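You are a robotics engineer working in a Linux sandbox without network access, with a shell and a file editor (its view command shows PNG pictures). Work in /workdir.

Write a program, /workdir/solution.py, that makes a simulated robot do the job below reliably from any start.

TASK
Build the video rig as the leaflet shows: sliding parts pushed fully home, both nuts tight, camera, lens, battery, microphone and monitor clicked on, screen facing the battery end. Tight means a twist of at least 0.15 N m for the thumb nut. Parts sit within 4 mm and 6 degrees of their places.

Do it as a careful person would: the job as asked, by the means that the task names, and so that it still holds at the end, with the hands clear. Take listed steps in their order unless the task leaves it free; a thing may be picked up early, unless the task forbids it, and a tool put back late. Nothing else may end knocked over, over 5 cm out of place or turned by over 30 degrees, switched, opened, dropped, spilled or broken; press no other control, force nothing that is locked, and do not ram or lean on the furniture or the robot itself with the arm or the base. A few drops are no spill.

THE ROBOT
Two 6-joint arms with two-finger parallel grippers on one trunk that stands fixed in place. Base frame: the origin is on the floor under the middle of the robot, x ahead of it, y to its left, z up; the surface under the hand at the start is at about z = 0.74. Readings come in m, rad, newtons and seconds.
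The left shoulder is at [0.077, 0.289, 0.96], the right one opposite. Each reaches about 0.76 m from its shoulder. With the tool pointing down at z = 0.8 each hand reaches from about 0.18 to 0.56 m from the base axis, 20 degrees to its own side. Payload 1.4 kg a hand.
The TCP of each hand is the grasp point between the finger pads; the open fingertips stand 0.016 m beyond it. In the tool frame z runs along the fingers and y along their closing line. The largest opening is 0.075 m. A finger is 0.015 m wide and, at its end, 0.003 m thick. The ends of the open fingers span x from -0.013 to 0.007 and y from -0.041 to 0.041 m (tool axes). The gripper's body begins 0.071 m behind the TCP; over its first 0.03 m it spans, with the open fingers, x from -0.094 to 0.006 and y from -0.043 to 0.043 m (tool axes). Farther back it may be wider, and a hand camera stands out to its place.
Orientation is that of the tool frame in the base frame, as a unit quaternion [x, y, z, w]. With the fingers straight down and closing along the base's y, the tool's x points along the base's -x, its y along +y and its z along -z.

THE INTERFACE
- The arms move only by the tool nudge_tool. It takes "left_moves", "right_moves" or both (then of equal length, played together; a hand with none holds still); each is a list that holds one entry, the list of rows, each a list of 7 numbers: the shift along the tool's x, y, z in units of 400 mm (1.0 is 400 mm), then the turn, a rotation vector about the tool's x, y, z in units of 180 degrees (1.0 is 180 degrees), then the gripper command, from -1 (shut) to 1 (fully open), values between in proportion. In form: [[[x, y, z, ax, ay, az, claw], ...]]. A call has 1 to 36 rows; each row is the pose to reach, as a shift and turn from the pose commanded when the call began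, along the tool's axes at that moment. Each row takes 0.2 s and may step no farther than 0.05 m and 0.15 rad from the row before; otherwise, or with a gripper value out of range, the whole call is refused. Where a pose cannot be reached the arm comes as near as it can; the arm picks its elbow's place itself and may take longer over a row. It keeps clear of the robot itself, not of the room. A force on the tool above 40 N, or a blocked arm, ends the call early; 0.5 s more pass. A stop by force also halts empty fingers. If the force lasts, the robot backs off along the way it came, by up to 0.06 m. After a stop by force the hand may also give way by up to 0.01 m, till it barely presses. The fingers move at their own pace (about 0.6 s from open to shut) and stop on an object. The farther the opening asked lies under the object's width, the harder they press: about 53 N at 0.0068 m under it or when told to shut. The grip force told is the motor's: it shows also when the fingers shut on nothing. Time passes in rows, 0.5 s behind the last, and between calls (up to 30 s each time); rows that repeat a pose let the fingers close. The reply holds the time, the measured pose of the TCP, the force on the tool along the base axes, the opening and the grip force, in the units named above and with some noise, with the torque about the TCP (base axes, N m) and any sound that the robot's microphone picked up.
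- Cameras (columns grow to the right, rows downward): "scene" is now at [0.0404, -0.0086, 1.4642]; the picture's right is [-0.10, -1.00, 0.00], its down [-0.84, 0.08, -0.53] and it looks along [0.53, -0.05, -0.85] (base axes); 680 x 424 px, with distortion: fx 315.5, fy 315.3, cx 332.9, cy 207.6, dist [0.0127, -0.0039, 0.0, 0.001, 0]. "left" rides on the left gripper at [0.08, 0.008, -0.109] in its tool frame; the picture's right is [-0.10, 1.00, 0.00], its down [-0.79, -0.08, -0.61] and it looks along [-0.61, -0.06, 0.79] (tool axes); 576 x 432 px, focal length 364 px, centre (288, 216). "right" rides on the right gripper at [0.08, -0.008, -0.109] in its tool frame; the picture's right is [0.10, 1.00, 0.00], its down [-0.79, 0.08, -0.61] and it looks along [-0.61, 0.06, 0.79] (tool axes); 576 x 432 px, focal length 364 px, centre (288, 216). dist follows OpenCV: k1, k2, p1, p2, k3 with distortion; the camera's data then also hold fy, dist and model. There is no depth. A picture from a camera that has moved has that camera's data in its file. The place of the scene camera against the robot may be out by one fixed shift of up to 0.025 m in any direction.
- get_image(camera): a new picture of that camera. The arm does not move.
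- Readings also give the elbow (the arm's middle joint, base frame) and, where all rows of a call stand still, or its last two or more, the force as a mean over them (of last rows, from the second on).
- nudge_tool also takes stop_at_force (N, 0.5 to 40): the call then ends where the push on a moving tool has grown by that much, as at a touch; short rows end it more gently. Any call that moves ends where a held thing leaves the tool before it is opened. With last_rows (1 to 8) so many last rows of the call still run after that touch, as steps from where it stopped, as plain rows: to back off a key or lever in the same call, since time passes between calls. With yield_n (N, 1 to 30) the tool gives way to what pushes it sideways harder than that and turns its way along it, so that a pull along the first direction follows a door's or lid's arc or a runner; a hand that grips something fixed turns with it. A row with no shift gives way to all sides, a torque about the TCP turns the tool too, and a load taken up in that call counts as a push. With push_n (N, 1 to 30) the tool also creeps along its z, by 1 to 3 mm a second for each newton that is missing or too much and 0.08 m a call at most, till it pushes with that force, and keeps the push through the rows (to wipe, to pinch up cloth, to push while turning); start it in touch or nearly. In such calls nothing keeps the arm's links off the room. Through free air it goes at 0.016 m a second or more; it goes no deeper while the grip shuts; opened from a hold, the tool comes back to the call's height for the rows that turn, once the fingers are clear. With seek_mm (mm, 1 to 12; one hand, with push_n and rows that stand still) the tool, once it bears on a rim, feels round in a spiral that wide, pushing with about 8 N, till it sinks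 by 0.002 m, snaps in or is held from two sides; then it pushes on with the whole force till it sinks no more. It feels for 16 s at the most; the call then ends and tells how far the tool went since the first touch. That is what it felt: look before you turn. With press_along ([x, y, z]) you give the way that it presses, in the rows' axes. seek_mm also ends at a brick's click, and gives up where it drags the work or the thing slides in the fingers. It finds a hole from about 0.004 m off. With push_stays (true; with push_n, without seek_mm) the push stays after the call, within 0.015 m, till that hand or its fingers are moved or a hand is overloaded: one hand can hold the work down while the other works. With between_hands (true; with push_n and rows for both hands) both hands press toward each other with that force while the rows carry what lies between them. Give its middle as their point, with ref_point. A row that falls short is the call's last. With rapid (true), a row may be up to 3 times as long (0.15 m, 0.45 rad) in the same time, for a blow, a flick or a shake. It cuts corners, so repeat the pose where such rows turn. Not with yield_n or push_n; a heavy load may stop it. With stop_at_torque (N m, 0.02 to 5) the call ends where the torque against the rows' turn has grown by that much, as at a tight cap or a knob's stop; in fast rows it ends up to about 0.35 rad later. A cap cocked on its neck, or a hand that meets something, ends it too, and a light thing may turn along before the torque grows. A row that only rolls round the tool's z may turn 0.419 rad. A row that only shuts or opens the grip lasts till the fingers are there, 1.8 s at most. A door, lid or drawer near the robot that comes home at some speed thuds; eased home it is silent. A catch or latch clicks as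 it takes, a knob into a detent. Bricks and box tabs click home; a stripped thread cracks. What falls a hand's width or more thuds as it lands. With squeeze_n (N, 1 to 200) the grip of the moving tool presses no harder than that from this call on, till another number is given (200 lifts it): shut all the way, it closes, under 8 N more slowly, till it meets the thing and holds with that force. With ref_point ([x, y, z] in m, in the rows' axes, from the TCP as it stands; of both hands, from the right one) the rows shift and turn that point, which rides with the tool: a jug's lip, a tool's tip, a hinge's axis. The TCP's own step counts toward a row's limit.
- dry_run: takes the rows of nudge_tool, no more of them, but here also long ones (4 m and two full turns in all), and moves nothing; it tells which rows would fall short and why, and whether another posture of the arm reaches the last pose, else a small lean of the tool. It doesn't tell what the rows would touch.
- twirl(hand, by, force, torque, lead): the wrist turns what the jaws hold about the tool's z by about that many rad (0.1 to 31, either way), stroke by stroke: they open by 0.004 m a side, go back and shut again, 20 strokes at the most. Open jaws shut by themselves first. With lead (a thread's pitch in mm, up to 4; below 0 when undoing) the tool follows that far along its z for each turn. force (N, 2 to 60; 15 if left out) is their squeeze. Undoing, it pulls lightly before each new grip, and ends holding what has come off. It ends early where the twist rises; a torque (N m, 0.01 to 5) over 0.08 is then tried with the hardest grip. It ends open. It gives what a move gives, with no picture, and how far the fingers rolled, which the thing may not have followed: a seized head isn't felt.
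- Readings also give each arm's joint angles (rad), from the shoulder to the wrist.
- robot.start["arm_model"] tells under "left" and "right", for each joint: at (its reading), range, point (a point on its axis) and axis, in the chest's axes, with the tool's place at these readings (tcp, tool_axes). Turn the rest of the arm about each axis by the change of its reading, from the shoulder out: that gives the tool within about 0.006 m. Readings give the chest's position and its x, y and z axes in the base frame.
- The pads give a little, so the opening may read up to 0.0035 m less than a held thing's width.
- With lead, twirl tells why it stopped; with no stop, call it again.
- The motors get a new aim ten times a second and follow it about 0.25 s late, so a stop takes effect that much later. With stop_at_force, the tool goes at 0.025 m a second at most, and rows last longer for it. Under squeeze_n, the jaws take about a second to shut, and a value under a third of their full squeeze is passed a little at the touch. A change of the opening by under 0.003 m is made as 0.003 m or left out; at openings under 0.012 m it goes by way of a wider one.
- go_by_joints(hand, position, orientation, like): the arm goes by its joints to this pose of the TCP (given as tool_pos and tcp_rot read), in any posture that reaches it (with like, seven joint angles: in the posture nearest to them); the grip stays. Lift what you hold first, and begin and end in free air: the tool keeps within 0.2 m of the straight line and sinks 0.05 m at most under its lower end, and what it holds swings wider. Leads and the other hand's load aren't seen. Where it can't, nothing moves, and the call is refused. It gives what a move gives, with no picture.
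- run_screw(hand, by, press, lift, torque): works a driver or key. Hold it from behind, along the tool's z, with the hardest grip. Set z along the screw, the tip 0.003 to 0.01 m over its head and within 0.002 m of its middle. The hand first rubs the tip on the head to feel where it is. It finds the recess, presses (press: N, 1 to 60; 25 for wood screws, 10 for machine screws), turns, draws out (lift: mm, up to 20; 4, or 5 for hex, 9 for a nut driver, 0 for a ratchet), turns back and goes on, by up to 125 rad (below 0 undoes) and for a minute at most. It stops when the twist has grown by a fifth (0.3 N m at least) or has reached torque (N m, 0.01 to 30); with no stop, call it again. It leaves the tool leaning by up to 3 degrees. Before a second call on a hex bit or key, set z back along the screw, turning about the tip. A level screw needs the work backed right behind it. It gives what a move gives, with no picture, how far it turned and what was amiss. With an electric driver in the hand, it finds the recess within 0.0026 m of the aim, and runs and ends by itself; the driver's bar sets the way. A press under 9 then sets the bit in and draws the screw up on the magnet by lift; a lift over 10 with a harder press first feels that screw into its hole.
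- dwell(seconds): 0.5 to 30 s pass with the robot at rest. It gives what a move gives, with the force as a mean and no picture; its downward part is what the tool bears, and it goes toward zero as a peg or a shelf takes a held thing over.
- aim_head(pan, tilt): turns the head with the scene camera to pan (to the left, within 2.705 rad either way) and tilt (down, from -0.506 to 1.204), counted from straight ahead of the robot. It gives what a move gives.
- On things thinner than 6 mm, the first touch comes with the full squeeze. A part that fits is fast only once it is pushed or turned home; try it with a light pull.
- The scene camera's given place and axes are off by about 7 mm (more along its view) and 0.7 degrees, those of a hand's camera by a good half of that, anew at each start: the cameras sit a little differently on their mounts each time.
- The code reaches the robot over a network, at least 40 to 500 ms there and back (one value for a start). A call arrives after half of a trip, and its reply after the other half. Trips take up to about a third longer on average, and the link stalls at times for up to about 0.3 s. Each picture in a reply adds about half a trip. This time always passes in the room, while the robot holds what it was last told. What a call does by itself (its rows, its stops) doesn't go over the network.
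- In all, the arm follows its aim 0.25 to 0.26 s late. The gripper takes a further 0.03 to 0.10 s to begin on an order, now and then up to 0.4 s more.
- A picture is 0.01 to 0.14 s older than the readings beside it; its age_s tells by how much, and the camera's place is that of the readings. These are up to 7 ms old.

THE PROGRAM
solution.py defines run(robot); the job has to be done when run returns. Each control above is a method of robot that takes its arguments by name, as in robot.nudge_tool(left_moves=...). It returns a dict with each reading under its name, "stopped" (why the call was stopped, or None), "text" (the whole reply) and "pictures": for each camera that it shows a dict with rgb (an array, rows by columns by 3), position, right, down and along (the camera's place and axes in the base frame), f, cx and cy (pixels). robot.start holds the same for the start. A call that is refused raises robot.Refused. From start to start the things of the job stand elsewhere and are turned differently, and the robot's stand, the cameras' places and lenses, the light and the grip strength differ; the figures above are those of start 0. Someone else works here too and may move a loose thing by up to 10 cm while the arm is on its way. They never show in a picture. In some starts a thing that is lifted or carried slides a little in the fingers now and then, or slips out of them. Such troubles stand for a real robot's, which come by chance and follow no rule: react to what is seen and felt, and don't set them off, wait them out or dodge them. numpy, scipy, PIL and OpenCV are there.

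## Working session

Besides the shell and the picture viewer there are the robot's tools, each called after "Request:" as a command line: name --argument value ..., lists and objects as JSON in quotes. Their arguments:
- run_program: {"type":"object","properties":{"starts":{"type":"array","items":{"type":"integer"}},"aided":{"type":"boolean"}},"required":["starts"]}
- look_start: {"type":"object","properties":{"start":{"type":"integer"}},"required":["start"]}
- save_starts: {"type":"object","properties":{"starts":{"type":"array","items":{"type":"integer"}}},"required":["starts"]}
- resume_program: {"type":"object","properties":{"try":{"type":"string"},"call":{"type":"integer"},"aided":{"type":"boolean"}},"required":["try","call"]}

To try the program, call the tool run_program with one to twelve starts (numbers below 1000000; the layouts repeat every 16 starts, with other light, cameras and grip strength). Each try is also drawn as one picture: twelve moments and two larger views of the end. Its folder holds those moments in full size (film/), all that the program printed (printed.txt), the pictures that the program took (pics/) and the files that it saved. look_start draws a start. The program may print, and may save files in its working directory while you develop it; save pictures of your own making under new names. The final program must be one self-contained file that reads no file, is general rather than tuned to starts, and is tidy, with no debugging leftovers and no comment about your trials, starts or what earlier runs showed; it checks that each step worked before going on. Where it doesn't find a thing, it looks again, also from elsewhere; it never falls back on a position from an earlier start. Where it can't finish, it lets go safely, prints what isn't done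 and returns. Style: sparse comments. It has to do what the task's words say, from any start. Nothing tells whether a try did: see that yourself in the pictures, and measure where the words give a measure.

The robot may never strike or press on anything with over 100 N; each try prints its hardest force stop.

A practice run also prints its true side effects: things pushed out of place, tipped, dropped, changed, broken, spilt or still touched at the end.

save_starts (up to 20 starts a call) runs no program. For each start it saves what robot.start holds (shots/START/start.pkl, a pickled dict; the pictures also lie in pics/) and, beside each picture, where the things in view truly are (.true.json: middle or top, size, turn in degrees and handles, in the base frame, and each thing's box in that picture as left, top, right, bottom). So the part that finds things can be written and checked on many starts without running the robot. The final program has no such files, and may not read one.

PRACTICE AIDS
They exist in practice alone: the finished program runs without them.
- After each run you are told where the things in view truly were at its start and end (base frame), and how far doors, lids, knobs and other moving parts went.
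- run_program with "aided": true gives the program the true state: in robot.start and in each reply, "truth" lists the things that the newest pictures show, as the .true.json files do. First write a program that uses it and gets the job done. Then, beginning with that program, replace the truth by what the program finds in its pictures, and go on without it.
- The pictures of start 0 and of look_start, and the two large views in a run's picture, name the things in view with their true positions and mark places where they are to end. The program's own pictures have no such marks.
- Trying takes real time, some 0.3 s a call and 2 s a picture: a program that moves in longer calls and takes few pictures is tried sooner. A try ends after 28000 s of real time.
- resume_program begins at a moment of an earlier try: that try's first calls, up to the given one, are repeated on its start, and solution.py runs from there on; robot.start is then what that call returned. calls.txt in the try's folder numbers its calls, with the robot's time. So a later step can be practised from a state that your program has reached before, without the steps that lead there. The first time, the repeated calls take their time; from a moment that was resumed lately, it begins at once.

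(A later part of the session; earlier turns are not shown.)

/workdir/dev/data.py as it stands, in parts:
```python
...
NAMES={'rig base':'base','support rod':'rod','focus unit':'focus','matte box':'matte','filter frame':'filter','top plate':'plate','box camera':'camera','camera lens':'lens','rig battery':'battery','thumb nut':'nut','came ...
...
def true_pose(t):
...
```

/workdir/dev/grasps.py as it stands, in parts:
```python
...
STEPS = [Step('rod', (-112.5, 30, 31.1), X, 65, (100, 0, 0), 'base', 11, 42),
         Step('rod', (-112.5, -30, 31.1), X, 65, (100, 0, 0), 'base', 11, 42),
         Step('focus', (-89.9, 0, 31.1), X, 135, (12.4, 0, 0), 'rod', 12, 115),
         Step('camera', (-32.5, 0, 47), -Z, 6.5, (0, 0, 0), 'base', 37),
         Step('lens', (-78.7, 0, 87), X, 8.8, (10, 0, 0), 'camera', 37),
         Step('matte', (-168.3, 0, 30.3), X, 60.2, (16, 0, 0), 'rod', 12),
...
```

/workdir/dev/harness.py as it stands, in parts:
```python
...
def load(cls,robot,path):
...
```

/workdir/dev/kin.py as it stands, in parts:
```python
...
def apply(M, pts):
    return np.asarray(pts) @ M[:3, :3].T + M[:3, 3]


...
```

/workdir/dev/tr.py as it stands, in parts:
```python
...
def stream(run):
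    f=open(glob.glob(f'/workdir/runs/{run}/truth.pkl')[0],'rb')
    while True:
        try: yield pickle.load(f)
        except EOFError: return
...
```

Request:
run_program --starts '[48,49,50,51,55,58,60,61,62,63]' --aided true

```text
start 48: the program ran to its end; ended at 491 s after 180 calls; force stops 0; side effects: none; picture: runs/039_start48/film.png
truly, at the start (base frame, m): rig base middle [0.541, 0.092, 0.769], turned -150.0 degrees; support rod middle [0.411, 0.327, 0.759], turned 162.0 degrees; support rod middle [0.459, 0.312, 0.759], turned 162.0 degrees; focus unit middle [0.622, 0.274, 0.774], turned -104.0 degrees; matte box middle [0.588, 0.398, 0.794], turned -81.0 degrees; filter frame middle [0.669, 0.473, 0.795], turned -90.0 degrees; top plate middle [0.655, -0.251, 0.749], turned 36.0 degrees; box camera middle [0.356, -0.018, 0.769], turned 102.0 degrees; camera lens middle [0.366, 0.14, 0.77], turned -179.0 degrees; rig battery middle [0.457, -0.438, 0.756], turned 93.0 degrees; thumb nut middle [0.365, -0.353, 0.748], turned -66.0 degrees; thumb nut middle [0.66, -0.045, 0.748], turned -89.0 degrees; camera microphone middle [0.463, -0.151, 0.755], turned -177.0 degrees; camera monitor middle [0.626, -0.456, 0.752], turned 35.0 degrees; rod rest middle [0.435, 0.319, 0.749], turned -108.0 degrees; lens rest middle [0.367, 0.144, 0.746], turned -88.0 degrees
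truly, at the end (base frame, m): rig base middle [0.541, 0.092, 0.769], turned -150.0 degrees; support rod middle [0.411, 0.327, 0.759], turned 162.0 degrees; support rod middle [0.459, 0.312, 0.759], turned 162.0 degrees; focus unit middle [0.622, 0.274, 0.774], turned -104.0 degrees; matte box middle [0.588, 0.398, 0.794], turned -81.0 degrees; filter frame middle [0.669, 0.473, 0.795], turned -90.0 degrees; top plate middle [0.655, -0.251, 0.749], turned 36.0 degrees; box camera middle [0.36, 0.014, 0.769], turned 85.0 degrees; camera lens middle [0.366, 0.14, 0.77], turned -179.0 degrees; rig battery middle [0.457, -0.438, 0.756], turned 93.0 degrees; thumb nut middle [0.365, -0.353, 0.748], turned -66.0 degrees; thumb nut middle [0.66, -0.045, 0.748], turned -89.0 degrees; camera microphone middle [0.436, 0.515, 0.765], turned 116.0 degrees; camera monitor middle [0.626, -0.456, 0.752], turned 35.0 degrees; rod rest middle [0.435, 0.319, 0.749], turned -108.0 degrees
Stopped the rod is not where it was

start 49: the program ran to its end; ended at 2905 s after 1292 calls; force stops 1, the hardest at 40 N; side effects: wj mic is still touched; picture: runs/039_start49/film.png
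truly, at the start (base frame, m): rig base middle [0.358, -0.113, 0.769], turned 98.0 degrees; support rod middle [0.189, 0.262, 0.759], turned -179.0 degrees; support rod middle [0.239, 0.262, 0.759], turned -179.0 degrees; focus unit middle [0.394, 0.102, 0.774], turned -24.0 degrees; matte box middle [0.499, 0.137, 0.794], turned -26.0 degrees; filter frame middle [0.399, 0.359, 0.795], turned -96.0 degrees; top plate middle [0.514, -0.177, 0.749], turned -121.0 degrees; box camera middle [0.349, -0.407, 0.769], turned 2.0 degrees; camera lens middle [0.231, 0.055, 0.77], turned 168.0 degrees; rig battery middle [0.479, -0.363, 0.756], turned 160.0 degrees; thumb nut middle [0.418, 0.273, 0.748], turned 108.0 degrees; thumb nut middle [0.192, -0.419, 0.748], turned 37.0 degrees; camera monitor middle [0.291, -0.282, 0.752], turned 163.0 degrees; filter rest middle [0.399, 0.359, 0.755], turned -96.0 degrees; rod rest middle [0.214, 0.262, 0.749], turned -89.0 degrees; lens rest middle [0.234, 0.059, 0.746], turned -101.0 degrees
truly, at the end (base frame, m): rig base middle [0.344, -0.108, 0.769], turned -120.0 degrees; support rod middle [0.375, 0.006, 0.771], turned -116.0 degrees; focus unit middle [0.378, -0.02, 0.792], turned -120.0 degrees; matte box middle [0.432, 0.044, 0.811], turned -120.0 degrees; filter frame middle [0.426, 0.034, 0.837], turned -120.0 degrees; top plate middle [0.361, -0.079, 0.866], turned -121.0 degrees; box camera middle [0.36, -0.079, 0.831], turned -120.0 degrees; camera lens middle [0.4, -0.012, 0.827], turned 150.0 degrees; rig battery middle [0.322, -0.144, 0.817], turned 59.0 degrees; thumb nut middle [0.373, -0.058, 0.874], turned -146.0 degrees; thumb nut middle [0.347, -0.101, 0.874], turned 83.0 degrees; camera microphone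 middle [0.432, -0.468, 0.802], turned 1.0 degrees; camera monitor middle [0.291, -0.282, 0.752], turned 163.0 degrees; rod rest middle [0.215, 0.263, 0.749], turned -89.0 degrees; filter rest middle [0.399, 0.359, 0.755], turned -96.0 degrees
CRASH

start 50: the program ran to its end; ended at 2818 s after 1249 calls; force stops 0; side effects: none; picture: runs/039_start50/film.png
truly, at the start (base frame, m): rig base middle [0.49, 0.093, 0.769], turned -130.0 degrees; support rod middle [0.275, 0.323, 0.759], turned -155.0 degrees; support rod middle [0.32, 0.344, 0.759], turned -155.0 degrees; focus unit middle [0.449, 0.269, 0.774], turned -91.0 degrees; matte box middle [0.595, 0.301, 0.794], turned 150.0 degrees; filter frame middle [0.44, 0.43, 0.795], turned -118.0 degrees; top plate middle [0.676, -0.383, 0.749], turned 118.0 degrees; box camera middle [0.402, -0.247, 0.769], turned -26.0 degrees; camera lens middle [0.29, -0.008, 0.77], turned -172.0 degrees; rig battery middle [0.271, -0.273, 0.756], turned -86.0 degrees; thumb nut middle [0.259, -0.341, 0.748], turned -29.0 degrees; thumb nut middle [0.529, -0.071, 0.748], turned 35.0 degrees; camera microphone middle [0.319, -0.437, 0.755], turned 170.0 degrees; camera monitor middle [0.377, -0.124, 0.752], turned 9.0 degrees; rod rest middle [0.298, 0.334, 0.749], turned -65.0 degrees; filter rest middle [0.44, 0.43, 0.755], turned -118.0 degrees
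truly, at the end (base frame, m): rig base middle [0.422, -0.076, 0.769], turned -91.0 degrees; support rod middle [0.394, 0.039, 0.771], turned -94.0 degrees; focus unit middle [0.409, 0.017, 0.792], turned -91.0 degrees; matte box middle [0.425, 0.101, 0.811], turned -91.0 degrees; filter frame middle [0.425, 0.089, 0.837], turned -91.0 degrees; top plate middle [0.422, -0.043, 0.866], turned -91.0 degrees; box camera middle [0.423, -0.043, 0.831], turned -91.0 degrees; camera lens middle [0.425, 0.035, 0.827], turned 179.0 degrees; rig battery middle [0.422, -0.118, 0.817], turned -91.0 degrees; thumb nut middle [0.423, -0.018, 0.874], turned 86.0 degrees; thumb nut middle [0.422, -0.068, 0.874], turned -35.0 degrees; camera microphone middle [0.424, 0.034, 0.891], turned -91.0 degrees; camera monitor middle [0.421, -0.111, 0.9], turned -91.0 degrees; rod rest middle [0.298, 0.334, 0.749], turned -65.0 degrees; filter rest middle [0.439, 0.429, 0.755], turned -119.0 degrees
Stopped the matte is out of reach

start 51: the program ran to its end; ended at 1667 s after 917 calls; force stops 0; side effects: none; picture: runs/039_start51/film.png
truly, at the start (base frame, m): rig base middle [0.435, 0.081, 0.769], turned 74.0 degrees; support rod middle [0.335, 0.45, 0.759], turned 150.0 degrees; support rod middle [0.378, 0.426, 0.759], turned 150.0 degrees; focus unit middle [0.583, 0.056, 0.774], turned 172.0 degrees; matte box middle [0.569, 0.339, 0.794], turned -78.0 degrees; filter frame middle [0.505, 0.494, 0.795], turned -60.0 degrees; top plate middle [0.4, -0.187, 0.749], turned -93.0 degrees; box camera middle [0.283, -0.02, 0.769], turned 174.0 degrees; camera lens middle [0.267, 0.161, 0.77], turned -168.0 degrees; rig battery middle [0.272, -0.252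, 0.756], turned -134.0 degrees; thumb nut middle [0.607, 0.229, 0.748], turned 142.0 degrees; thumb nut middle [0.458, 0.254, 0.748], turned 97.0 degrees; camera microphone middle [0.658, -0.128, 0.755], turned -3.0 degrees; camera monitor middle [0.521, -0.258, 0.752], turned 139.0 degrees; rod rest middle [0.356, 0.438, 0.749], turned -120.0 degrees; filter rest middle [0.505, 0.494, 0.755], turned -60.0 degrees
truly, at the end (base frame, m): rig base middle [0.4, 0.08, 0.769], turned 51.0 degrees; support rod middle [0.335, 0.45, 0.759], turned 150.0 degrees; support rod middle [0.378, 0.426, 0.759], turned 150.0 degrees; focus unit middle [0.583, 0.056, 0.774], turned 172.0 degrees; matte box middle [0.569, 0.339, 0.794], turned -78.0 degrees; filter frame middle [0.505, 0.494, 0.795], turned -60.0 degrees; top plate middle [0.4, -0.187, 0.749], turned -93.0 degrees; box camera middle [0.516, -0.11, 0.769], turned 90.0 degrees; camera lens middle [0.267, 0.161, 0.77], turned -168.0 degrees; rig battery middle [0.272, -0.252, 0.756], turned -134.0 degrees; thumb nut middle [0.607, 0.229, 0.748], turned 142.0 degrees; thumb nut middle [0.458, 0.254, 0.748], turned 97.0 degrees; camera microphone middle [0.658, -0.128, 0.755], turned -3.0 degrees; camera monitor middle [0.521, -0.258, 0.752], turned 139.0 degrees; rod rest middle [0.356, 0.438, 0.749], turned -120.0 degrees; filter rest middle [0.505, 0.494, 0.755], turned -60.0 degrees
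Stopped it takes too many tries

start 55: the program ran to its end; ended at 1314 s after 622 calls; force stops 0; side effects: none; picture: runs/039_start55/film.png
truly, at the start (base frame, m): rig base middle [0.388, -0.017, 0.769], turned 18.0 degrees; support rod middle [0.328, 0.334, 0.759], turned -172.0 degrees; support rod middle [0.377, 0.341, 0.759], turned -172.0 degrees; focus unit middle [0.662, 0.322, 0.774], turned -146.0 degrees; matte box middle [0.526, 0.291, 0.794], turned -15.0 degrees; filter frame middle [0.516, 0.465, 0.795], turned -60.0 degrees; top plate middle [0.545, -0.201, 0.749], turned -19.0 degrees; box camera middle [0.38, -0.215, 0.769], turned 171.0 degrees; camera lens middle [0.409, 0.153, 0.77], turned -160.0 degrees; rig battery middle [0.438, -0.337, 0.756], turned -171.0 degrees; thumb nut middle [0.611, -0.091, 0.748], turned 102.0 degrees; thumb nut middle [0.527, 0.147, 0.748], turned -92.0 degrees; camera microphone middle [0.623, 0.027, 0.755], turned 108.0 degrees; camera monitor middle [0.541, -0.417, 0.752], turned -116.0 degrees; rod rest middle [0.353, 0.338, 0.749], turned -82.0 degrees; filter rest middle [0.516, 0.465, 0.755], turned -60.0 degrees
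truly, at the end (base frame, m): rig base middle [0.417, -0.038, 0.769], turned -48.0 degrees; support rod middle [0.317, 0.026, 0.771], turned -44.0 degrees; support rod middle [0.362, 0.066, 0.771], turned -44.0 degrees; focus unit middle [0.344, 0.021, 0.792], turned -48.0 degrees; matte box middle [0.297, 0.094, 0.811], turned -48.0 degrees; filter frame middle [0.304, 0.086, 0.837], turned -48.0 degrees; top plate middle [0.545, -0.201, 0.749], turned -19.0 degrees; box camera middle [0.395, -0.014, 0.831], turned -48.0 degrees; camera lens middle [0.343, 0.044, 0.827], turned -138.0 degrees; rig battery middle [0.445, -0.07, 0.817], turned 132.0 degrees; camera microphone middle [0.623, 0.027, 0.755], turned 108.0 degrees; camera monitor middle [0.541, -0.417, 0.752], turned -116.0 degrees
Stopped the focus is out of reach

start 58: the program ran to its end; ended at 2084 s after 907 calls; force stops 0; side effects: none; picture: runs/039_start58/film.png
truly, at the start (base frame, m): rig base middle [0.377, -0.079, 0.769], turned 19.0 degrees; support rod middle [0.355, 0.291, 0.759], turned -179.0 degrees; support rod middle [0.405, 0.291, 0.759], turned -179.0 degrees; focus unit middle [0.592, 0.191, 0.774], turned -177.0 degrees; matte box middle [0.509, 0.29, 0.794], turned 5.0 degrees; filter frame middle [0.437, 0.467, 0.795], turned -76.0 degrees; top plate middle [0.311, -0.283, 0.749], turned 68.0 degrees; box camera middle [0.5, -0.244, 0.769], turned 96.0 degrees; camera lens middle [0.392, 0.119, 0.77], turned 175.0 degrees; rig battery middle [0.577, -0.388, 0.756], turned 61.0 degrees; thumb nut middle [0.58, 0.069, 0.748], turned 98.0 degrees; thumb nut middle [0.596, 0.016, 0.748], turned 120.0 degrees; camera microphone middle [0.59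, -0.157, 0.755], turned -94.0 degrees; camera monitor middle [0.341, -0.475, 0.752], turned 138.0 degrees; rod rest middle [0.38, 0.291, 0.749], turned -89.0 degrees; filter rest middle [0.437, 0.467, 0.755], turned -76.0 degrees
truly, at the end (base frame, m): rig base middle [0.403, -0.1, 0.769], turned -49.0 degrees; support rod middle [0.306, -0.033, 0.771], turned -45.0 degrees; support rod middle [0.351, 0.006, 0.771], turned -45.0 degrees; focus unit middle [0.332, -0.04, 0.792], turned -49.0 degrees; matte box middle [0.29, 0.031, 0.811], turned -49.0 degrees; filter frame middle [0.297, 0.022, 0.837], turned 131.0 degrees; top plate middle [0.381, -0.076, 0.866], turned -50.0 degrees; box camera middle [0.382, -0.076, 0.831], turned -50.0 degrees; camera lens middle [0.331, -0.016, 0.827], turned -140.0 degrees; rig battery middle [0.431, -0.132, 0.817], turned 130.0 degrees; thumb nut middle [0.365, -0.057, 0.874], turned 96.0 degrees; thumb nut middle [0.596, 0.016, 0.748], turned 120.0 degrees; camera microphone middle [0.59, -0.157, 0.755], turned -94.0 degrees; camera monitor middle [0.341, -0.475, 0.752], turned 138.0 degrees; filter rest middle [0.437, 0.467, 0.755], turned -76.0 degrees; rod rest middle [0.38, 0.291, 0.749], turned -89.0 degrees
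Stopped the left arm cannot reach

start 60: the program ran to its end; ended at 3009 s after 1316 calls; force stops 0; side effects: wj rig nut1 is still touched; picture: runs/039_start60/film.png
truly, at the start (base frame, m): rig base middle [0.492, -0.105, 0.769], turned -45.0 degrees; support rod middle [0.25, 0.216, 0.759], turned -174.0 degrees; support rod middle [0.3, 0.221, 0.759], turned -174.0 degrees; focus unit middle [0.435, 0.245, 0.774], turned -144.0 degrees; matte box middle [0.418, 0.092, 0.794], turned 165.0 degrees; filter frame middle [0.47, 0.384, 0.795], turned -66.0 degrees; top plate middle [0.519, -0.282, 0.749], turned 8.0 degrees; box camera middle [0.357, -0.334, 0.769], turned 99.0 degrees; camera lens middle [0.291, -0.031, 0.77], turned 154.0 degrees; rig battery middle [0.323, -0.477, 0.756], turned 174.0 degrees; thumb nut middle [0.25, -0.173, 0.748], turned -13.0 degrees; thumb nut middle [0.41, -0.449, 0.748], turned -156.0 degrees; camera microphone middle [0.538, -0.534, 0.755], turned 44.0 degrees; camera monitor middle [0.49, -0.385, 0.752], turned -111.0 degrees; lens rest middle [0.294, -0.028, 0.746], turned -115.0 degrees; rod rest middle [0.275, 0.218, 0.749], turned -84.0 degrees
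truly, at the end (base frame, m): rig base middle [0.399, -0.084, 0.769], turned -111.0 degrees; support rod middle [0.412, 0.033, 0.771], turned -114.0 degrees; focus unit middle [0.418, 0.008, 0.792], turned -111.0 degrees; matte box middle [0.462, 0.08, 0.811], turned -111.0 degrees; filter frame middle [0.458, 0.07, 0.837], turned -111.0 degrees; top plate middle [0.41, -0.053, 0.866], turned -112.0 degrees; box camera middle [0.41, -0.054, 0.831], turned -111.0 degrees; camera lens middle [0.439, 0.019, 0.827], turned 158.0 degrees; rig battery middle [0.383, -0.124, 0.817], turned -111.0 degrees; thumb nut middle [0.42, -0.03, 0.874], turned 2.0 degrees; thumb nut middle [0.401, -0.077, 0.874], turned -152.0 degrees; camera microphone middle [0.538, -0.534, 0.755], turned 44.0 degrees; camera monitor middle [0.49, -0.385, 0.752], turned -111.0 degrees; lens rest middle [0.294, -0.028, 0.746], turned -115.0 degrees; leaflet middle [0.746, -0.014, 0.873], turned -87.0 degrees; rod rest middle [0.277, 0.218, 0.749], turned -85.0 degrees
CRASH

start 61: the program ran to its end; ended at 2808 s after 1350 calls; force stops 0; side effects: none; picture: runs/039_start61/film.png
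truly, at the start (base frame, m): rig base middle [0.43, 0.081, 0.769], turned 23.0 degrees; support rod middle [0.296, 0.298, 0.759], turned -178.0 degrees; support rod middle [0.346, 0.3, 0.759], turned -178.0 degrees; focus unit middle [0.473, 0.343, 0.774], turned -115.0 degrees; matte box middle [0.599, 0.439, 0.794], turned -32.0 degrees; filter frame middle [0.429, 0.461, 0.795], turned -95.0 degrees; top plate middle [0.52, -0.275, 0.749], turned -1.0 degrees; box camera middle [0.273, -0.41, 0.769], turned 175.0 degrees; camera lens middle [0.273, 0.137, 0.77], turned 171.0 degrees; rig battery middle [0.382, -0.366, 0.756], turned 173.0 degrees; thumb nut middle [0.561, 0.044, 0.748], turned -102.0 degrees; camera microphone middle [0.584, -0.085, 0.755], turned 117.0 degrees; camera monitor middle [0.624, -0.416, 0.752], turned -173.0 degrees; lens rest middle [0.275, 0.14, 0.746], turned -99.0 degrees; rod rest middle [0.321, 0.299, 0.749], turned -88.0 degrees; filter rest middle [0.429, 0.461, 0.755], turned -95.0 degrees
truly, at the end (base frame, m): rig base middle [0.402, 0.043, 0.769], turned 50.0 degrees; focus unit middle [0.354, -0.038, 0.792], turned 50.0 degrees; matte box middle [0.257, -0.128, 0.808], turned 48.0 degrees; filter frame middle [0.429, 0.461, 0.795], turned -95.0 degrees; top plate middle [0.52, -0.275, 0.749], turned -1.0 degrees; box camera middle [0.381, 0.018, 0.831], turned 50.0 degrees; camera lens middle [0.331, -0.042, 0.827], turned -40.0 degrees; camera microphone middle [0.584, -0.085, 0.755], turned 117.0 degrees; camera monitor middle [0.624, -0.416, 0.752], turned -173.0 degrees; filter rest middle [0.429, 0.461, 0.755], turned -95.0 degrees; rod rest middle [0.322, 0.299, 0.749], turned -89.0 degrees
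Stopped it takes too many tries

start 62: the program ran to its end; ended at 1193 s after 498 calls; force stops 0; side effects: none; picture: runs/039_start62/film.png
truly, at the start (base frame, m): rig base middle [0.387, 0.085, 0.769], turned -89.0 degrees; focus unit middle [0.464, 0.247, 0.774], turned 106.0 degrees; matte box middle [0.533, 0.127, 0.794], turned -159.0 degrees; filter frame middle [0.418, 0.384, 0.795], turned -77.0 degrees; top plate middle [0.536, -0.036, 0.749], turned -82.0 degrees; box camera middle [0.308, -0.418, 0.769], turned 48.0 degrees; camera lens middle [0.194, 0.047, 0.77], turned -179.0 degrees; rig battery middle [0.285, -0.065, 0.756], turned -161.0 degrees; thumb nut middle [0.245, -0.186, 0.748], turned -15.0 degrees; camera microphone middle [0.416, -0.194, 0.755], turned 39.0 degrees; camera monitor middle [0.283, -0.265, 0.752], turned 2.0 degrees; lens rest middle [0.196, 0.051, 0.746], turned -89.0 degrees; rod rest middle [0.238, 0.304, 0.749], turned -97.0 degrees; filter rest middle [0.418, 0.384, 0.755], turned -77.0 degrees
truly, at the end (base frame, m): rig base middle [0.343, 0.016, 0.769], turned -104.0 degrees; matte box middle [0.533, 0.127, 0.794], turned -159.0 degrees; top plate middle [0.536, -0.036, 0.749], turned -82.0 degrees; box camera middle [0.351, 0.048, 0.831], turned -104.0 degrees; camera lens middle [0.194, 0.047, 0.77], turned -179.0 degrees; rig battery middle [0.534, 0.31, 0.756], turned 112.0 degrees; camera microphone middle [0.416, -0.194, 0.755], turned 39.0 degrees; camera monitor middle [0.283, -0.265, 0.752], turned 2.0 degrees
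Stopped the left arm would meet the robot's body

start 63: the program ran to its end; ended at 2964 s after 1126 calls; force stops 0; side effects: none; picture: runs/039_start63/film.png
truly, at the start (base frame, m): rig base middle [0.445, 0.122, 0.769], turned 162.0 degrees; support rod middle [0.241, 0.459, 0.759], turned -173.0 degrees; support rod middle [0.291, 0.464, 0.759], turned -173.0 degrees; focus unit middle [0.414, 0.335, 0.774], turned -40.0 degrees; matte box middle [0.555, 0.33, 0.794], turned -171.0 degrees; filter frame middle [0.417, 0.459, 0.795], turned -125.0 degrees; top plate middle [0.412, -0.238, 0.749], turned 179.0 degrees; box camera middle [0.217, -0.305, 0.769], turned 95.0 degrees; camera lens middle [0.274, 0.11, 0.77], turned -150.0 degrees; rig battery middle [0.255, -0.135, 0.756], turned -57.0 degrees; camera microphone middle [0.366, -0.381, 0.755], turned -106.0 degrees; camera monitor middle [0.537, -0.096, 0.752], turned -93.0 degrees; rod rest middle [0.266, 0.461, 0.749], turned -83.0 degrees; filter rest middle [0.417, 0.459, 0.755], turned -125.0 degrees; lens rest middle [0.274, 0.114, 0.746], turned -60.0 degrees
truly, at the end (base frame, m): rig base middle [0.364, -0.006, 0.769], turned -121.0 degrees; focus unit middle [0.399, 0.08, 0.792], turned -121.0 degrees; matte box middle [0.455, 0.143, 0.811], turned -121.0 degrees; top plate middle [0.38, 0.021, 0.866], turned -122.0 degrees; box camera middle [0.381, 0.022, 0.831], turned -121.0 degrees; rig battery middle [0.342, -0.043, 0.817], turned -121.0 degrees; camera microphone middle [0.305, 0.265, 0.765], turned 7.0 degrees; camera monitor middle [0.537, -0.096, 0.752], turned -93.0 degrees; rod rest middle [0.266, 0.461, 0.749], turned -83.0 degrees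; filter rest middle [0.428, 0.463, 0.755], turned -125.0 degrees
Stopped the mic is nowhere to be seen
```

```bash
cd /workdir/runs; for s in 48 49 50 51 55 58 60 61 62 63; do echo "== $s"; grep -hE "DONE|TROUBLE|STOPPED" 039_start$s/log.txt | sed -E 's/ real ([0-9]+) cpu.*sim ([0-9]+)/(\1,\2)/; s/DONE //; s/TROUBLE the /!/' | awk '{n=$1; $1=""; if($0==p){c++} else {if(c)printf "x%d",c+1; c=0; printf "| %s%s ",n,$0}; p=$0} END{print ""}'; done
```

```text
== 48
| 38 survey(309,81) | 58 !mic is not where it was | 103 !camera is not where it was x2| 135 !hand does not get to the camera | 140 !camera is not where it was x3| 178 !rod is not where it was | 178 STOPPED the rod is not where it was 
== 49
| 38 survey(305,74) | 218 room(915,431) | 260 rod(1112,518) | 318 rod(1352,621) | 373 focus(1662,749) | 448 camera(2012,910) | 496 lens(2257,1012) | 505 !left arm stopped in row 5 (left hand): the held thing left the tool; the commanded pose is now the measured one | 544 matte(2460,1111) | 554 !right arm stopped in row 6 (right hand): the held thing left the tool; the commanded pose is now the measured one | 686 battery(3029,1383) | 732 filter(3260,1494) | 769 plate(3421,1572) | 821 !left arm cannot reach | 961 nut(5292,2051) | 1171 !nut is not fast | 1182 !right arm stopped in row 19 (right hand): the held thing left the tool; the commanded pose is now the measured one | 1195 !right arm stopped in row 1 (right hand): the held thing left the tool; the commanded pose is now the measured one | 1279 nut(7760,2874) 
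== 50
| 38 survey(284,76) | 158 room(724,335) | 204 rod(923,436) | 248 rod(1144,530) | 300 focus(1441,647) | 358 camera(1709,772) | 402 lens(1947,868) | 451 matte(2166,964) | 526 battery(2522,1128) | 569 filter(2770,1232) | 624 plate(3026,1352) | 655 !right arm cannot reach | 948 nut(5236,2072) | 1112 nut(6461,2493) | 1162 mic(6736,2600) | 1243 monitor(7197,2805) | 1243 !matte is out of reach x8| 1248 STOPPED the matte is out of reach 
== 51
| 38 survey(305,79) | 915 STOPPED it takes too many tries 
== 55
| 38 survey(298,75) | 132 room(613,262) | 174 rod(797,351) | 216 rod(978,435) | 286 focus(1405,583) | 344 camera(1668,700) | 390 lens(1913,797) | 420 matte(2056,859) | 480 battery(2360,988) | 484 !filter is not where it was | 619 filter(2928,1305) | 619 !focus is out of reach x8| 621 STOPPED the focus is out of reach 
== 58
| 38 survey(247,71) | 119 room(560,225) | 164 rod(780,345) | 206 rod(950,424) | 209 !left arm cannot reach | 281 focus(1365,587) | 363 camera(1757,762) | 409 lens(1990,855) | 442 matte(2137,925) | 518 battery(2498,1080) | 570 filter(2786,1216) | 592 matte(2892,1274) | 603 !right arm stopped in row 6 (right hand): the held thing left the tool; the commanded pose is now the measured one | 620 !right arm stopped in row 5 (right hand): the held thing left the tool; the commanded pose is now the measured one | 663 plate(3173,1423) | 825 !right arm stopped in row 15 (right hand): the held thing left the tool; the commanded pose is now the measured one | 842 !right arm stopped in row 20 (right hand): the held thing left the tool; the commanded pose is now the measured one | 853 !right arm stopped in row 15 (right hand): the held thing left the tool; the commanded pose is now the measured one x2| 876 !right arm stopped in row 11 (right hand): the held thing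 left the tool; the commanded pose is now the measured one | 882 !left arm cannot reach | 899 !right arm stopped in row 15 (right hand): the held thing left the tool; the commanded pose is now the measured one | 905 !left arm cannot reach | 905 STOPPED the left arm cannot reach 
== 60
| 38 survey(302,80) | 364 room(1341,665) | 409 rod(1543,769) | 453 rod(1743,869) | 506 focus(2015,1004) | 525 !right arm would meet the robot's body | 582 camera(2389,1184) | 631 lens(2670,1298) | 662 matte(2827,1365) | 736 battery(3229,1542) | 784 filter(3484,1670) | 837 plate(3718,1795) | 868 !right arm cannot reach | 1150 nut(6258,2527) 
== 61
| 38 survey(299,82) | 92 room(507,217) | 135 rod(689,316) | 176 rod(859,404) | 248 focus(1288,568) | 257 !hand does not get to the camera | 261 !camera is not where it was | 296 !hand does not get to the camera | 380 camera(1876,874) | 446 lens(2191,1030) | 494 matte(2417,1146) | 496 !right arm would meet the robot's body | 520 !battery lies the other way round | 526 !battery is not where it was x2| 842 !right arm stopped in row 6 (right hand): the held thing left the tool; the commanded pose is now the measured one | 856 !battery is not where it was x2| 1348 STOPPED it takes too many tries 
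== 62
| 38 survey(320,82) | 122 room(660,286) | 165 rod(845,378) | 208 rod(1052,476) | 260 focus(1400,598) | 264 !camera lies the other way round x2| 342 camera(1801,784) | 342 TROUBLE there is no way to take the lens | 358 !left arm would meet the robot's body | 359 TROUBLE there is no way to take the lens | 409 !lens is not where it was x2| 475 !left arm would meet the robot's body | 476 TROUBLE there is no way to take the lens | 495 !left arm would meet the robot's body | 495 STOPPED the left arm would meet the robot's body 
== 63
| 38 survey(317,87) | 131 room(689,303) | 171 rod(878,398) | 216 rod(1121,506) | 270 focus(1458,644) | 359 camera(1901,855) | 403 lens(2156,964) | 436 matte(2322,1038) | 503 battery(2742,1210) | 547 filter(3006,1330) | 581 plate(3182,1413) | 697 nut(4295,1771) | 827 nut(5508,2170) | 843 !mic does not get down | 869 !right arm stopped in row 5 (right hand): the arm was blocked; the commanded pose is now the measured one | 920 !mic does not get down | 953 !mic is not where it was x2| 1124 !mic is nowhere to be seen | 1124 STOPPED the mic is nowhere to be seen 
```

```bash
cd /workdir/runs; cut -c1-150 039_start48/log.txt | grep -v "\[ov" | sed -n 3,75p
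```

```text
38 site 22.8 inf [ 544.   90. -150.] [ 440. -100.  -40.] ['mic', 'camera']
38 mic left 2.3 [426.5 543.5 740. ] 34
43   see mic 0.59 0.90 [-1.5  2.9 -0.3  5.   1.9 16.4] []
46   grip mic 18.9 19.8 [ 0.1  0.8 -0.8]
47   weight 1.8
48   hold mic 0.82/0.67 0.83/0.67 0.84/0.67 156 [ -0.9   0.1   0.2 -12.1   3.6   2.2]
51   hold mic 0.75/0.88 0.76/0.89 0.75/0.89 157 [ -0.9   0.    0.4 -11.    2.9   3.9]
54   down [-1.4  2.2 -1.2 11.7  6.7  2. ]
58   see mic 0.08 0.99 [-19.    6.8   3.2  -3.1 -11.3 -78. ] []
58 TROUBLE the mic is not where it was
64   not found mic [428.5 532.8 765.3] was [428.5 532.8 765.3] [0. 0. 1.]
99   found mic [442.3 515.7 765.3] was [428.5 532.8 765.3] [0. 0. 1.]
99 site 21.6 inf [ 544.   90. -150.] [ 440. -100.  -40.] ['camera']
99 camera right 4.0 [ 440.4 -291.7  785. ] 45
103   see camera 0.27 1.00 [ 1.1  5.8 -1.8  2.   2.   9.9] [-0.085]
103 TROUBLE the camera is not where it was
112   found camera [359.4 -21.1 769. ] was [357.8 -22.7 769. ] [0. 1. 0.]
112 site 21.6 inf [ 544.   90. -150.] [ 440. -100.  -40.] ['camera']
112 camera right 4.0 [ 440.4 -291.7  785. ] 45
117   see camera 0.28 1.00 [-0.9  6.2 -2.3 -2.  -9.1 11. ] [-0.107]
117 TROUBLE the camera is not where it was
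126   found camera [358.4 -21.3 769. ] was [359.6 -21.4 769. ] [0. 1. 0.]
126 site 21.6 inf [ 544.   90. -150.] [ 440. -100.  -40.] ['camera']
126 camera right 4.1 [ 440.4 -291.7  785. ] 30
130   see camera 0.42 1.00 [-0.4  0.  -0.4  7.1  3.9 23.5] [0.0]
135 TROUBLE the hand does not get to the camera
136 site 21.6 inf [ 544.   90. -150.] [ 440. -100.  -40.] ['camera']
136 camera right 4.1 [ 440.4 -291.7  785. ] 30
140   see camera 0.10 1.00 [  6.1  -0.2  -3.8   5.7 253.2  -0.6] [0.031]
140 TROUBLE the camera is not where it was
150   found camera [362.4   9.6 769. ] was [359.  -22.5 769. ] [0. 1. 0.]
150 site 21.6 inf [ 544.   89. -150.] [ 440. -100.  -40.] ['camera']
150 camera right 5.5 [ 440.4 -291.7  785. ] 45
155   see camera 0.24 1.00 [ 0.2  6.4 -1.2  1.5 -2.   9.1] [-0.069]
155 TROUBLE the camera is not where it was
163   found camera [363.    9.8 769. ] was [362.5   9.6 769. ] [0. 1. 0.]
163 site 21.6 inf [ 544.   89. -150.] [ 440. -100.  -40.] ['camera']
163 camera right 5.5 [ 440.4 -291.7  785. ] 45
168   see camera 0.23 1.00 [-0.1  6.6 -1.5  0.5 -6.2  8.8] [-0.101]
168 TROUBLE the camera is not where it was
175   found camera [363.1   8.3 769. ] was [363.    9.8 769. ] [0. 1. 0.]
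175 site 21.6 inf [ 544.   89. -150.] [ 440. -100.  -40.] ['camera']
175 camera right 5.6 [ 440.4 -291.7  785. ] 30
178   see camera 0.35 1.00 [ 1.2  5.7 -1.6 -2.5 -2.6  9.3] [-0.119]
178 TROUBLE the rod is not where it was
178 STOPPED the rod is not where it was
```

```bash
cd /workdir/runs; grep -h " site " 039_start51/log.txt | cut -c1-120 | head -5; echo; grep -h " site " 039_start60/log.txt | cut -c1-120; echo; for s in 50 55; do grep -E "fitted (matte|focus|rod)|overlook|DONE|push on" 039_start$s/log.txt | cut -c1-130 | tail -12; echo; done
```

```text
38 site 8.9 26.1 [437.  81.  74.] [380.  80.  50.] ['camera']
57 site 7.7 27.6 [437.  81.  74.] [380.  80.  50.] []
74 site 6.7 17.3 [415.  80.  65.] [400.  80.  50.] []
94 site 6.3 7.0 [397.  83.  50.] [400.  80.  50.] []
117 site 6.3 6.8 [405.  80.  50.] [400.  80.  50.] []

38 site 6.5 inf [ 495. -103.  -45.] [ 400.  -80. -110.] ['focus', 'matte']
57 site 5.3 inf [ 495. -103.  -45.] [ 400.  -80. -110.] ['matte']
75 site 4.1 inf [ 495. -103.  -45.] [ 400.  -80. -110.] []
99 site 3.5 53.1 [462. -95. -67.] [ 400.  -80. -110.] []
119 site 2.9 inf [433. -93. -89.] [ 400.  -80. -110.] []
138 site 2.3 inf [ 404.  -86. -111.] [ 400.  -80. -110.] []
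151 site 2.3 inf [ 403.  -85. -111.] [ 400.  -80. -110.] []
164 site 2.3 inf [ 403.  -85. -112.] [ 400.  -80. -110.] []
177 site 2.3 inf [ 403.  -85. -112.] [ 400.  -80. -110.] []
191 site 2.3 inf [ 403.  -84. -112.] [ 400.  -80. -110.] []
204 site 2.3 inf [ 402.  -84. -112.] [ 400.  -80. -110.] []
217 site 2.3 inf [ 403.  -84. -112.] [ 400.  -80. -110.] []
231 site 2.3 inf [ 403.  -83. -112.] [ 400.  -80. -110.] []
244 site 2.3 inf [ 403.  -85. -112.] [ 400.  -80. -110.] []
257 site 2.3 inf [ 403.  -84. -112.] [ 400.  -80. -110.] []
270 site 2.3 2.4 [ 402.  -83. -112.] [ 400.  -80. -110.] []
283 site 2.3 inf [ 402.  -83. -112.] [ 400.  -80. -110.] []
296 site 2.3 inf [ 403.  -84. -112.] [ 400.  -80. -110.] []
309 site 2.3 inf [ 403.  -84. -112.] [ 400.  -80. -110.] []
322 site 2.3 inf [ 403.  -83. -112.] [ 400.  -80. -110.] []
335 site 2.3 inf [ 403.  -83. -112.] [ 400.  -80. -110.] []
348 site 2.3 2.5 [ 402.  -83. -112.] [ 400.  -80. -110.] []
364 site 1.8 1.8 [ 400.  -82. -112.] [ 400.  -82. -112.] []

1231   fitted rod 0.89 0.50 0.02 depth 65.7 of 65.0 [ 0.7  0.1 -0.   0.1  0.1 -0.4]
1231   overlook left 0.45 17
1233   fitted rod 0.79 0.86 0.24 depth 68.2 of 65.0 [ 3.2  1.   0.3  0.5 -3.9  9.4]
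1233   overlook left 0.34 24
1235   fitted focus 0.75 0.83 0.50 depth 132.8 of 135.0 [ -2.1   0.   -1.7  -6.5 -17.6   2.1]
1235   overlook left 0.26 24
1237   fitted focus 0.55 0.82 0.35 depth 133.1 of 135.0 [  0.4   0.1   0.3  -2.8 -15.2  -6.9]
1237   overlook right 0.35 23
1240   fitted matte 0.65 0.98 0.46 depth 57.6 of 60.2 [ -2.4   1.5  -1.6  -0.6 -24.  -10.2]
1240   overlook left 0.32 25
1243   fitted matte 0.57 0.90 0.86 depth 57.7 of 60.2 [  0.2   1.   -2.3   0.1 -25.6   0.3]
1243 DONE monitor real 7197 cpu 147 mem 369 sim 2805

420 DONE matte real 2056 cpu 92 mem 369 sim 859
480 DONE battery real 2360 cpu 98 mem 369 sim 988
606   overlook left 1.21 36
608   overlook left 0.44 18
610   fitted rod 0.47 1.00 0.04 depth 80.1 of 65.0 [15.2 -1.1 -0.3 -0.2 -4.5 12.3]
610   overlook left 0.52 28
613   fitted rod 0.50 0.91 0.12 depth 64.4 of 65.0 [-0.6  0.3 -0.1  0.1 -1.4 -2.9]
613   overlook left 0.28 31
615   fitted focus 0.83 0.83 0.58 depth 132.5 of 135.0 [ -2.5  -0.1  -1.9   7.6 -12.3   2.3]
615   overlook right 0.32 37
619   fitted focus 0.62 0.86 0.61 depth 132.8 of 135.0 [  0.3   0.4  -0.7   2.2 -11.5  -2.9]
619 DONE filter real 2928 cpu 112 mem 369 sim 1305
```

```bash
cd /workdir/dev; export OMP_NUM_THREADS=1 OPENBLAS_NUM_THREADS=1; cat tr.py pic.py; sed -n 1,32p data.py; python - <<'E'
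import pickle
f=open('/workdir/runs/039_start50/truth.pkl','rb'); L=[]
try:
    while 1: L.append(pickle.load(f))
except EOFError: pass
for t in L[-1][1]:
    if t['name'] in('matte box','rig base','focus unit'): print(t)
E
ls /workdir/runs/039_start50 | grep -v "^ov\|^ck"; tail -3 /workdir/runs/039_start50/calls.txt | cut -c1-300
```

```text
import sys,pickle,glob; sys.path.insert(0,'/workdir/dev')
from data import *
np.set_printoptions(precision=1,suppress=True)
def stream(run):
    f=open(glob.glob(f'/workdir/runs/{run}/truth.pkl')[0],'rb')
    while True:
        try: yield pickle.load(f)
        except EOFError: return
if __name__=='__main__':
    # tr.py RUN name from to : pose in the base's frame whenever it changes
    B=None; seen=set()
    for n,T in stream(sys.argv[1]):
        for t in T:
            if t['name']=='rig base': B=true_pose(t)[1]
        for t in T:
            k=(tuple(t['centre']),round(t['yaw']))
            if NAMES.get(t['name'])==sys.argv[2] and int(sys.argv[3])<=n<=int(sys.argv[4]) and k not in seen:
                seen.add(k); print(n,(inv(B)@true_pose(t)[1])[:3,3]*1000 if len(sys.argv)<6 else np.array(t['centre'])*1000,t['yaw'],t['tilt'],end='; ')
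import sys,glob,re
def pics(run):
    d=glob.glob(f'/workdir/runs/{run}')[0]
    calls=[int(l.split()[0]) for l in open(d+'/calls.txt') if 'get_image' in l]
    P=sorted((p for p in glob.glob(d+'/pics/*.png') if '/000_' not in p),key=lambda p:int(re.findall(r'(\d+)_\w+.png',p)[0]))
    return dict(zip(calls,P))
if __name__=='__main__':
    P=pics(sys.argv[1]); print(*[P[min(P,key=lambda k:abs(k-int(c)))] for c in sys.argv[2:]])
import sys; sys.path.insert(0,'/workdir/dev')
import pickle
from hand import *
from explore import truths,CAM
NAMES={'rig base':'base','support rod':'rod','focus unit':'focus','matte box':'matte','filter frame':'filter','top plate':'plate','box camera':'camera','camera lens':'lens','rig battery':'battery','thumb nut':'nut','camera microphone':'mic','camera monitor':'monitor','rod rest':'rod rest','lens rest':'lens rest','filter rest':'filter rest'}
def campose(p): return pose(Rot.from_matrix(np.array([p['right'],p['down'],p['along']]).T).as_matrix(),p['position'])
def true_pose(t):
    n=NAMES[t['name']]; y=np.radians(t['yaw']); k=np.radians(t['tilt']); R=rz(y)
    if t['tilt']>45:
        if n in('camera','mic'): R=R@rx(k)
        if n=='rod': R=rz(y-PI/2)
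        if n=='lens': R=rz(y+PI/2)
        if n=='battery': R=R@ry(k)
        if n=='monitor': R=R@ry(k)@rz(PI)
    return n,pose(R,np.array(t['centre'])-R@MODELS[n].centre)
import functools
@functools.cache
def mount(s,side):
    d=pickle.load(open(f'/workdir/shots/{s}/start.pkl','rb'))
    return find_mount(side,[(View(d['pictures'][side]),0.075)],CAM[side])
@functools.cache
def open_block(s,side):
    d=pickle.load(open(f'/workdir/shots/{s}/start.pkl','rb'))
    return hand_depth(d['pictures'][side],side,0.075,mount(s,side))
def draw(view,bodies,sc=2,crop=None,gamma=0.55,others=True):
    im=cv2.resize((255*(view.rgb[...,::-1]/255)**gamma).astype(np.uint8),None,fx=sc,fy=sc,interpolation=cv2.INTER_CUBIC)
    pts=[]
    for k,(m,M) in enumerate(bodies):
        e=Edges(view,m,M,[b for j,b in enumerate(bodies) if j!=k] if others else [],5)
        if e.n<8: continue
        w=e.match(M,0.8)[3]
        for uv,ww in zip(e.uv,w):
{'name': 'rig base', 'centre': [0.422, -0.076, 0.769], 'size': [0.165, 0.13, 0.058], 'yaw': -91.0, 'tilt': 0, 'foot_top_z': [0.74, 0.798]}
{'name': 'focus unit', 'centre': [0.409, 0.017, 0.792], 'size': [0.046, 0.115, 0.069], 'yaw': -91.0, 'tilt': 1, 'foot_top_z': [0.757, 0.827]}
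{'name': 'matte box', 'centre': [0.425, 0.101, 0.811], 'size': [0.04, 0.104, 0.109], 'yaw': -91.0, 'tilt': 1, 'foot_top_z': [0.756, 0.865]}
calls.txt
film
film.png
log.txt
pics
printed.txt
solution.py
truth.pkl
1247 2812.1 s nudge_tool
1248 2813.6 s nudge_tool
1249 2818.0 s nudge_tool
```

```bash
cd /workdir/dev; export OMP_NUM_THREADS=1 OPENBLAS_NUM_THREADS=1; cat > fin.py <<'E'
# fin.py RUN.. : true offset (mm, base frame) of sliding parts' middles from their places, at each DONE
from tr import *
from grasps import STEPS
import re
for run in sys.argv[1:]:
    marks=[(int(l.split()[0]),l.split()[2]) for l in open(glob.glob(f'/workdir/runs/{run}/log.txt')[0]) if ' DONE ' in l]
    out={}; B=None
    for n,T in stream(run):
        b=[t for t in T if t['name']=='rig base']
        if not b: continue
        B=true_pose(b[0])[1]
        for t in T:
            for i,s in enumerate(STEPS):
                if NAMES.get(t['name'])==s.name and s.name in('rod','focus','matte'):
                    d=(apply(inv(B),t['centre'])-apply(s.place,MODELS[s.name].centre))*1000
                    if np.abs(d[1:]).max()<8 and abs(d[0])<15: out.setdefault(i,{}).setdefault(sum(m<=n for m,_ in marks),[]).append(d[0])
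    print(run,' | '.join(STEPS[i].name+' '+' '.join(f'{np.mean(v[-3:]):.0f}' for k,v in o.items()) for i,o in sorted(out.items())))
E
python fin.py 039_start{49,50,55,58,60,61,62,63} 037_start11; grep -h "fitted focus" ../runs/039_start*/log.txt | awk '{printf "%s ",$8}'; echo; grep -h "fitted matte" ../runs/039_start*/log.txt | awk '{printf "%s ",$8}'
```

```text
039_start49 rod -1 -0 -0 -0 -0 -0 -0 -0 -0 -0 -2 -2 | rod -0 -0 -0 -0 -0 -0 -0 -0 -1 -2 -2 | focus -1 -1 -1 -1 -1 -2 -2 -2 -3 -3 | matte -1 -2 -2 -2 -2 -3 -3
039_start50 rod -1 -1 -1 -1 -1 -1 -1 -1 -1 -1 -1 -1 -1 -1 | rod 0 -1 -1 -1 -1 -1 -1 -1 -1 -2 -2 -2 -2 | focus -1 -1 -1 -2 -2 -2 -2 -3 -3 -3 -3 -3 | matte -1 -2 -4 -4 -4 -5 -5 -5 -5
039_start55 rod 0 -0 -0 -0 -1 -2 -2 -2 -2 | rod -1 0 0 0 -1 -2 -2 -2 | focus -1 -1 -1 -2 -2 -3 -3 | matte -2 -3 -6 -6
039_start58 rod -1 -2 -2 -2 -2 -2 -2 -2 -2 -2 -2 | rod -1 -2 -2 -2 -1 -1 -1 -1 -1 -2 | focus -1 -1 -1 -2 -2 -2 -2 -2 -2 | matte -2 -2 -6 -1 -1 -1
039_start60 rod -1 -1 -1 -1 -1 -1 -1 -1 -1 -1 -2 | rod -0 -0 -0 -0 -0 -0 -1 -1 -1 -1 | focus -1 -1 -1 -2 -2 -2 -2 -2 -3 | matte -1 -1 -2 -2 -3 -3
039_start61 rod 0 0 0 0 0 -1 -3 | rod -0 -0 -0 -0 -2 -3 | focus -1 -1 -1 -2 -3 | matte -1 -8
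039_start62 rod -1 -1 -1 -1 -1 | rod -1 -1 -1 -1 | focus -1 -1 -1
039_start63 rod 1 1 1 1 1 1 1 1 1 -0 -0 | rod 0 0 0 0 0 0 -0 -0 -0 -0 | focus -0 -0 -0 -1 -1 -1 -1 -1 -2 -2 | matte -1 -2 -2 -2 -2 -2 -2
037_start11 rod -0 -0 -0 -0 -0 -0 -1 -1 -4 -4 -4 -4 -4 -4 -4 | rod -1 -1 -1 -1 -1 -1 -1 -1 -1 -1 -1 -1 -1 -1 | focus -1 -1 -1 -1 -2 -2 -2 -2 -2 -2 -2 -2 -2 | matte -2 -2 -3 -1 -1 -1 -1 -1 -1 -1
125.1 134.4 134.5 132.7 134.5 121.1 134.8 134.2 133.9 132.8 133.1 122.2 134.3 134.9 132.5 132.8 115.1 135.1 135.0 133.7 133.0 120.4 134.5 134.7 134.6 120.0 134.5 134.3 122.8 134.4 134.0 124.5 134.4 134.7 132.5 135.5 
59.2 59.5 58.5 57.9 58.9 57.6 57.7 59.6 57.7 58.9 54.9 55.0 53.7 59.8 60.1 59.9 58.1 60.1 58.8 57.6 58.7 59.0 
```

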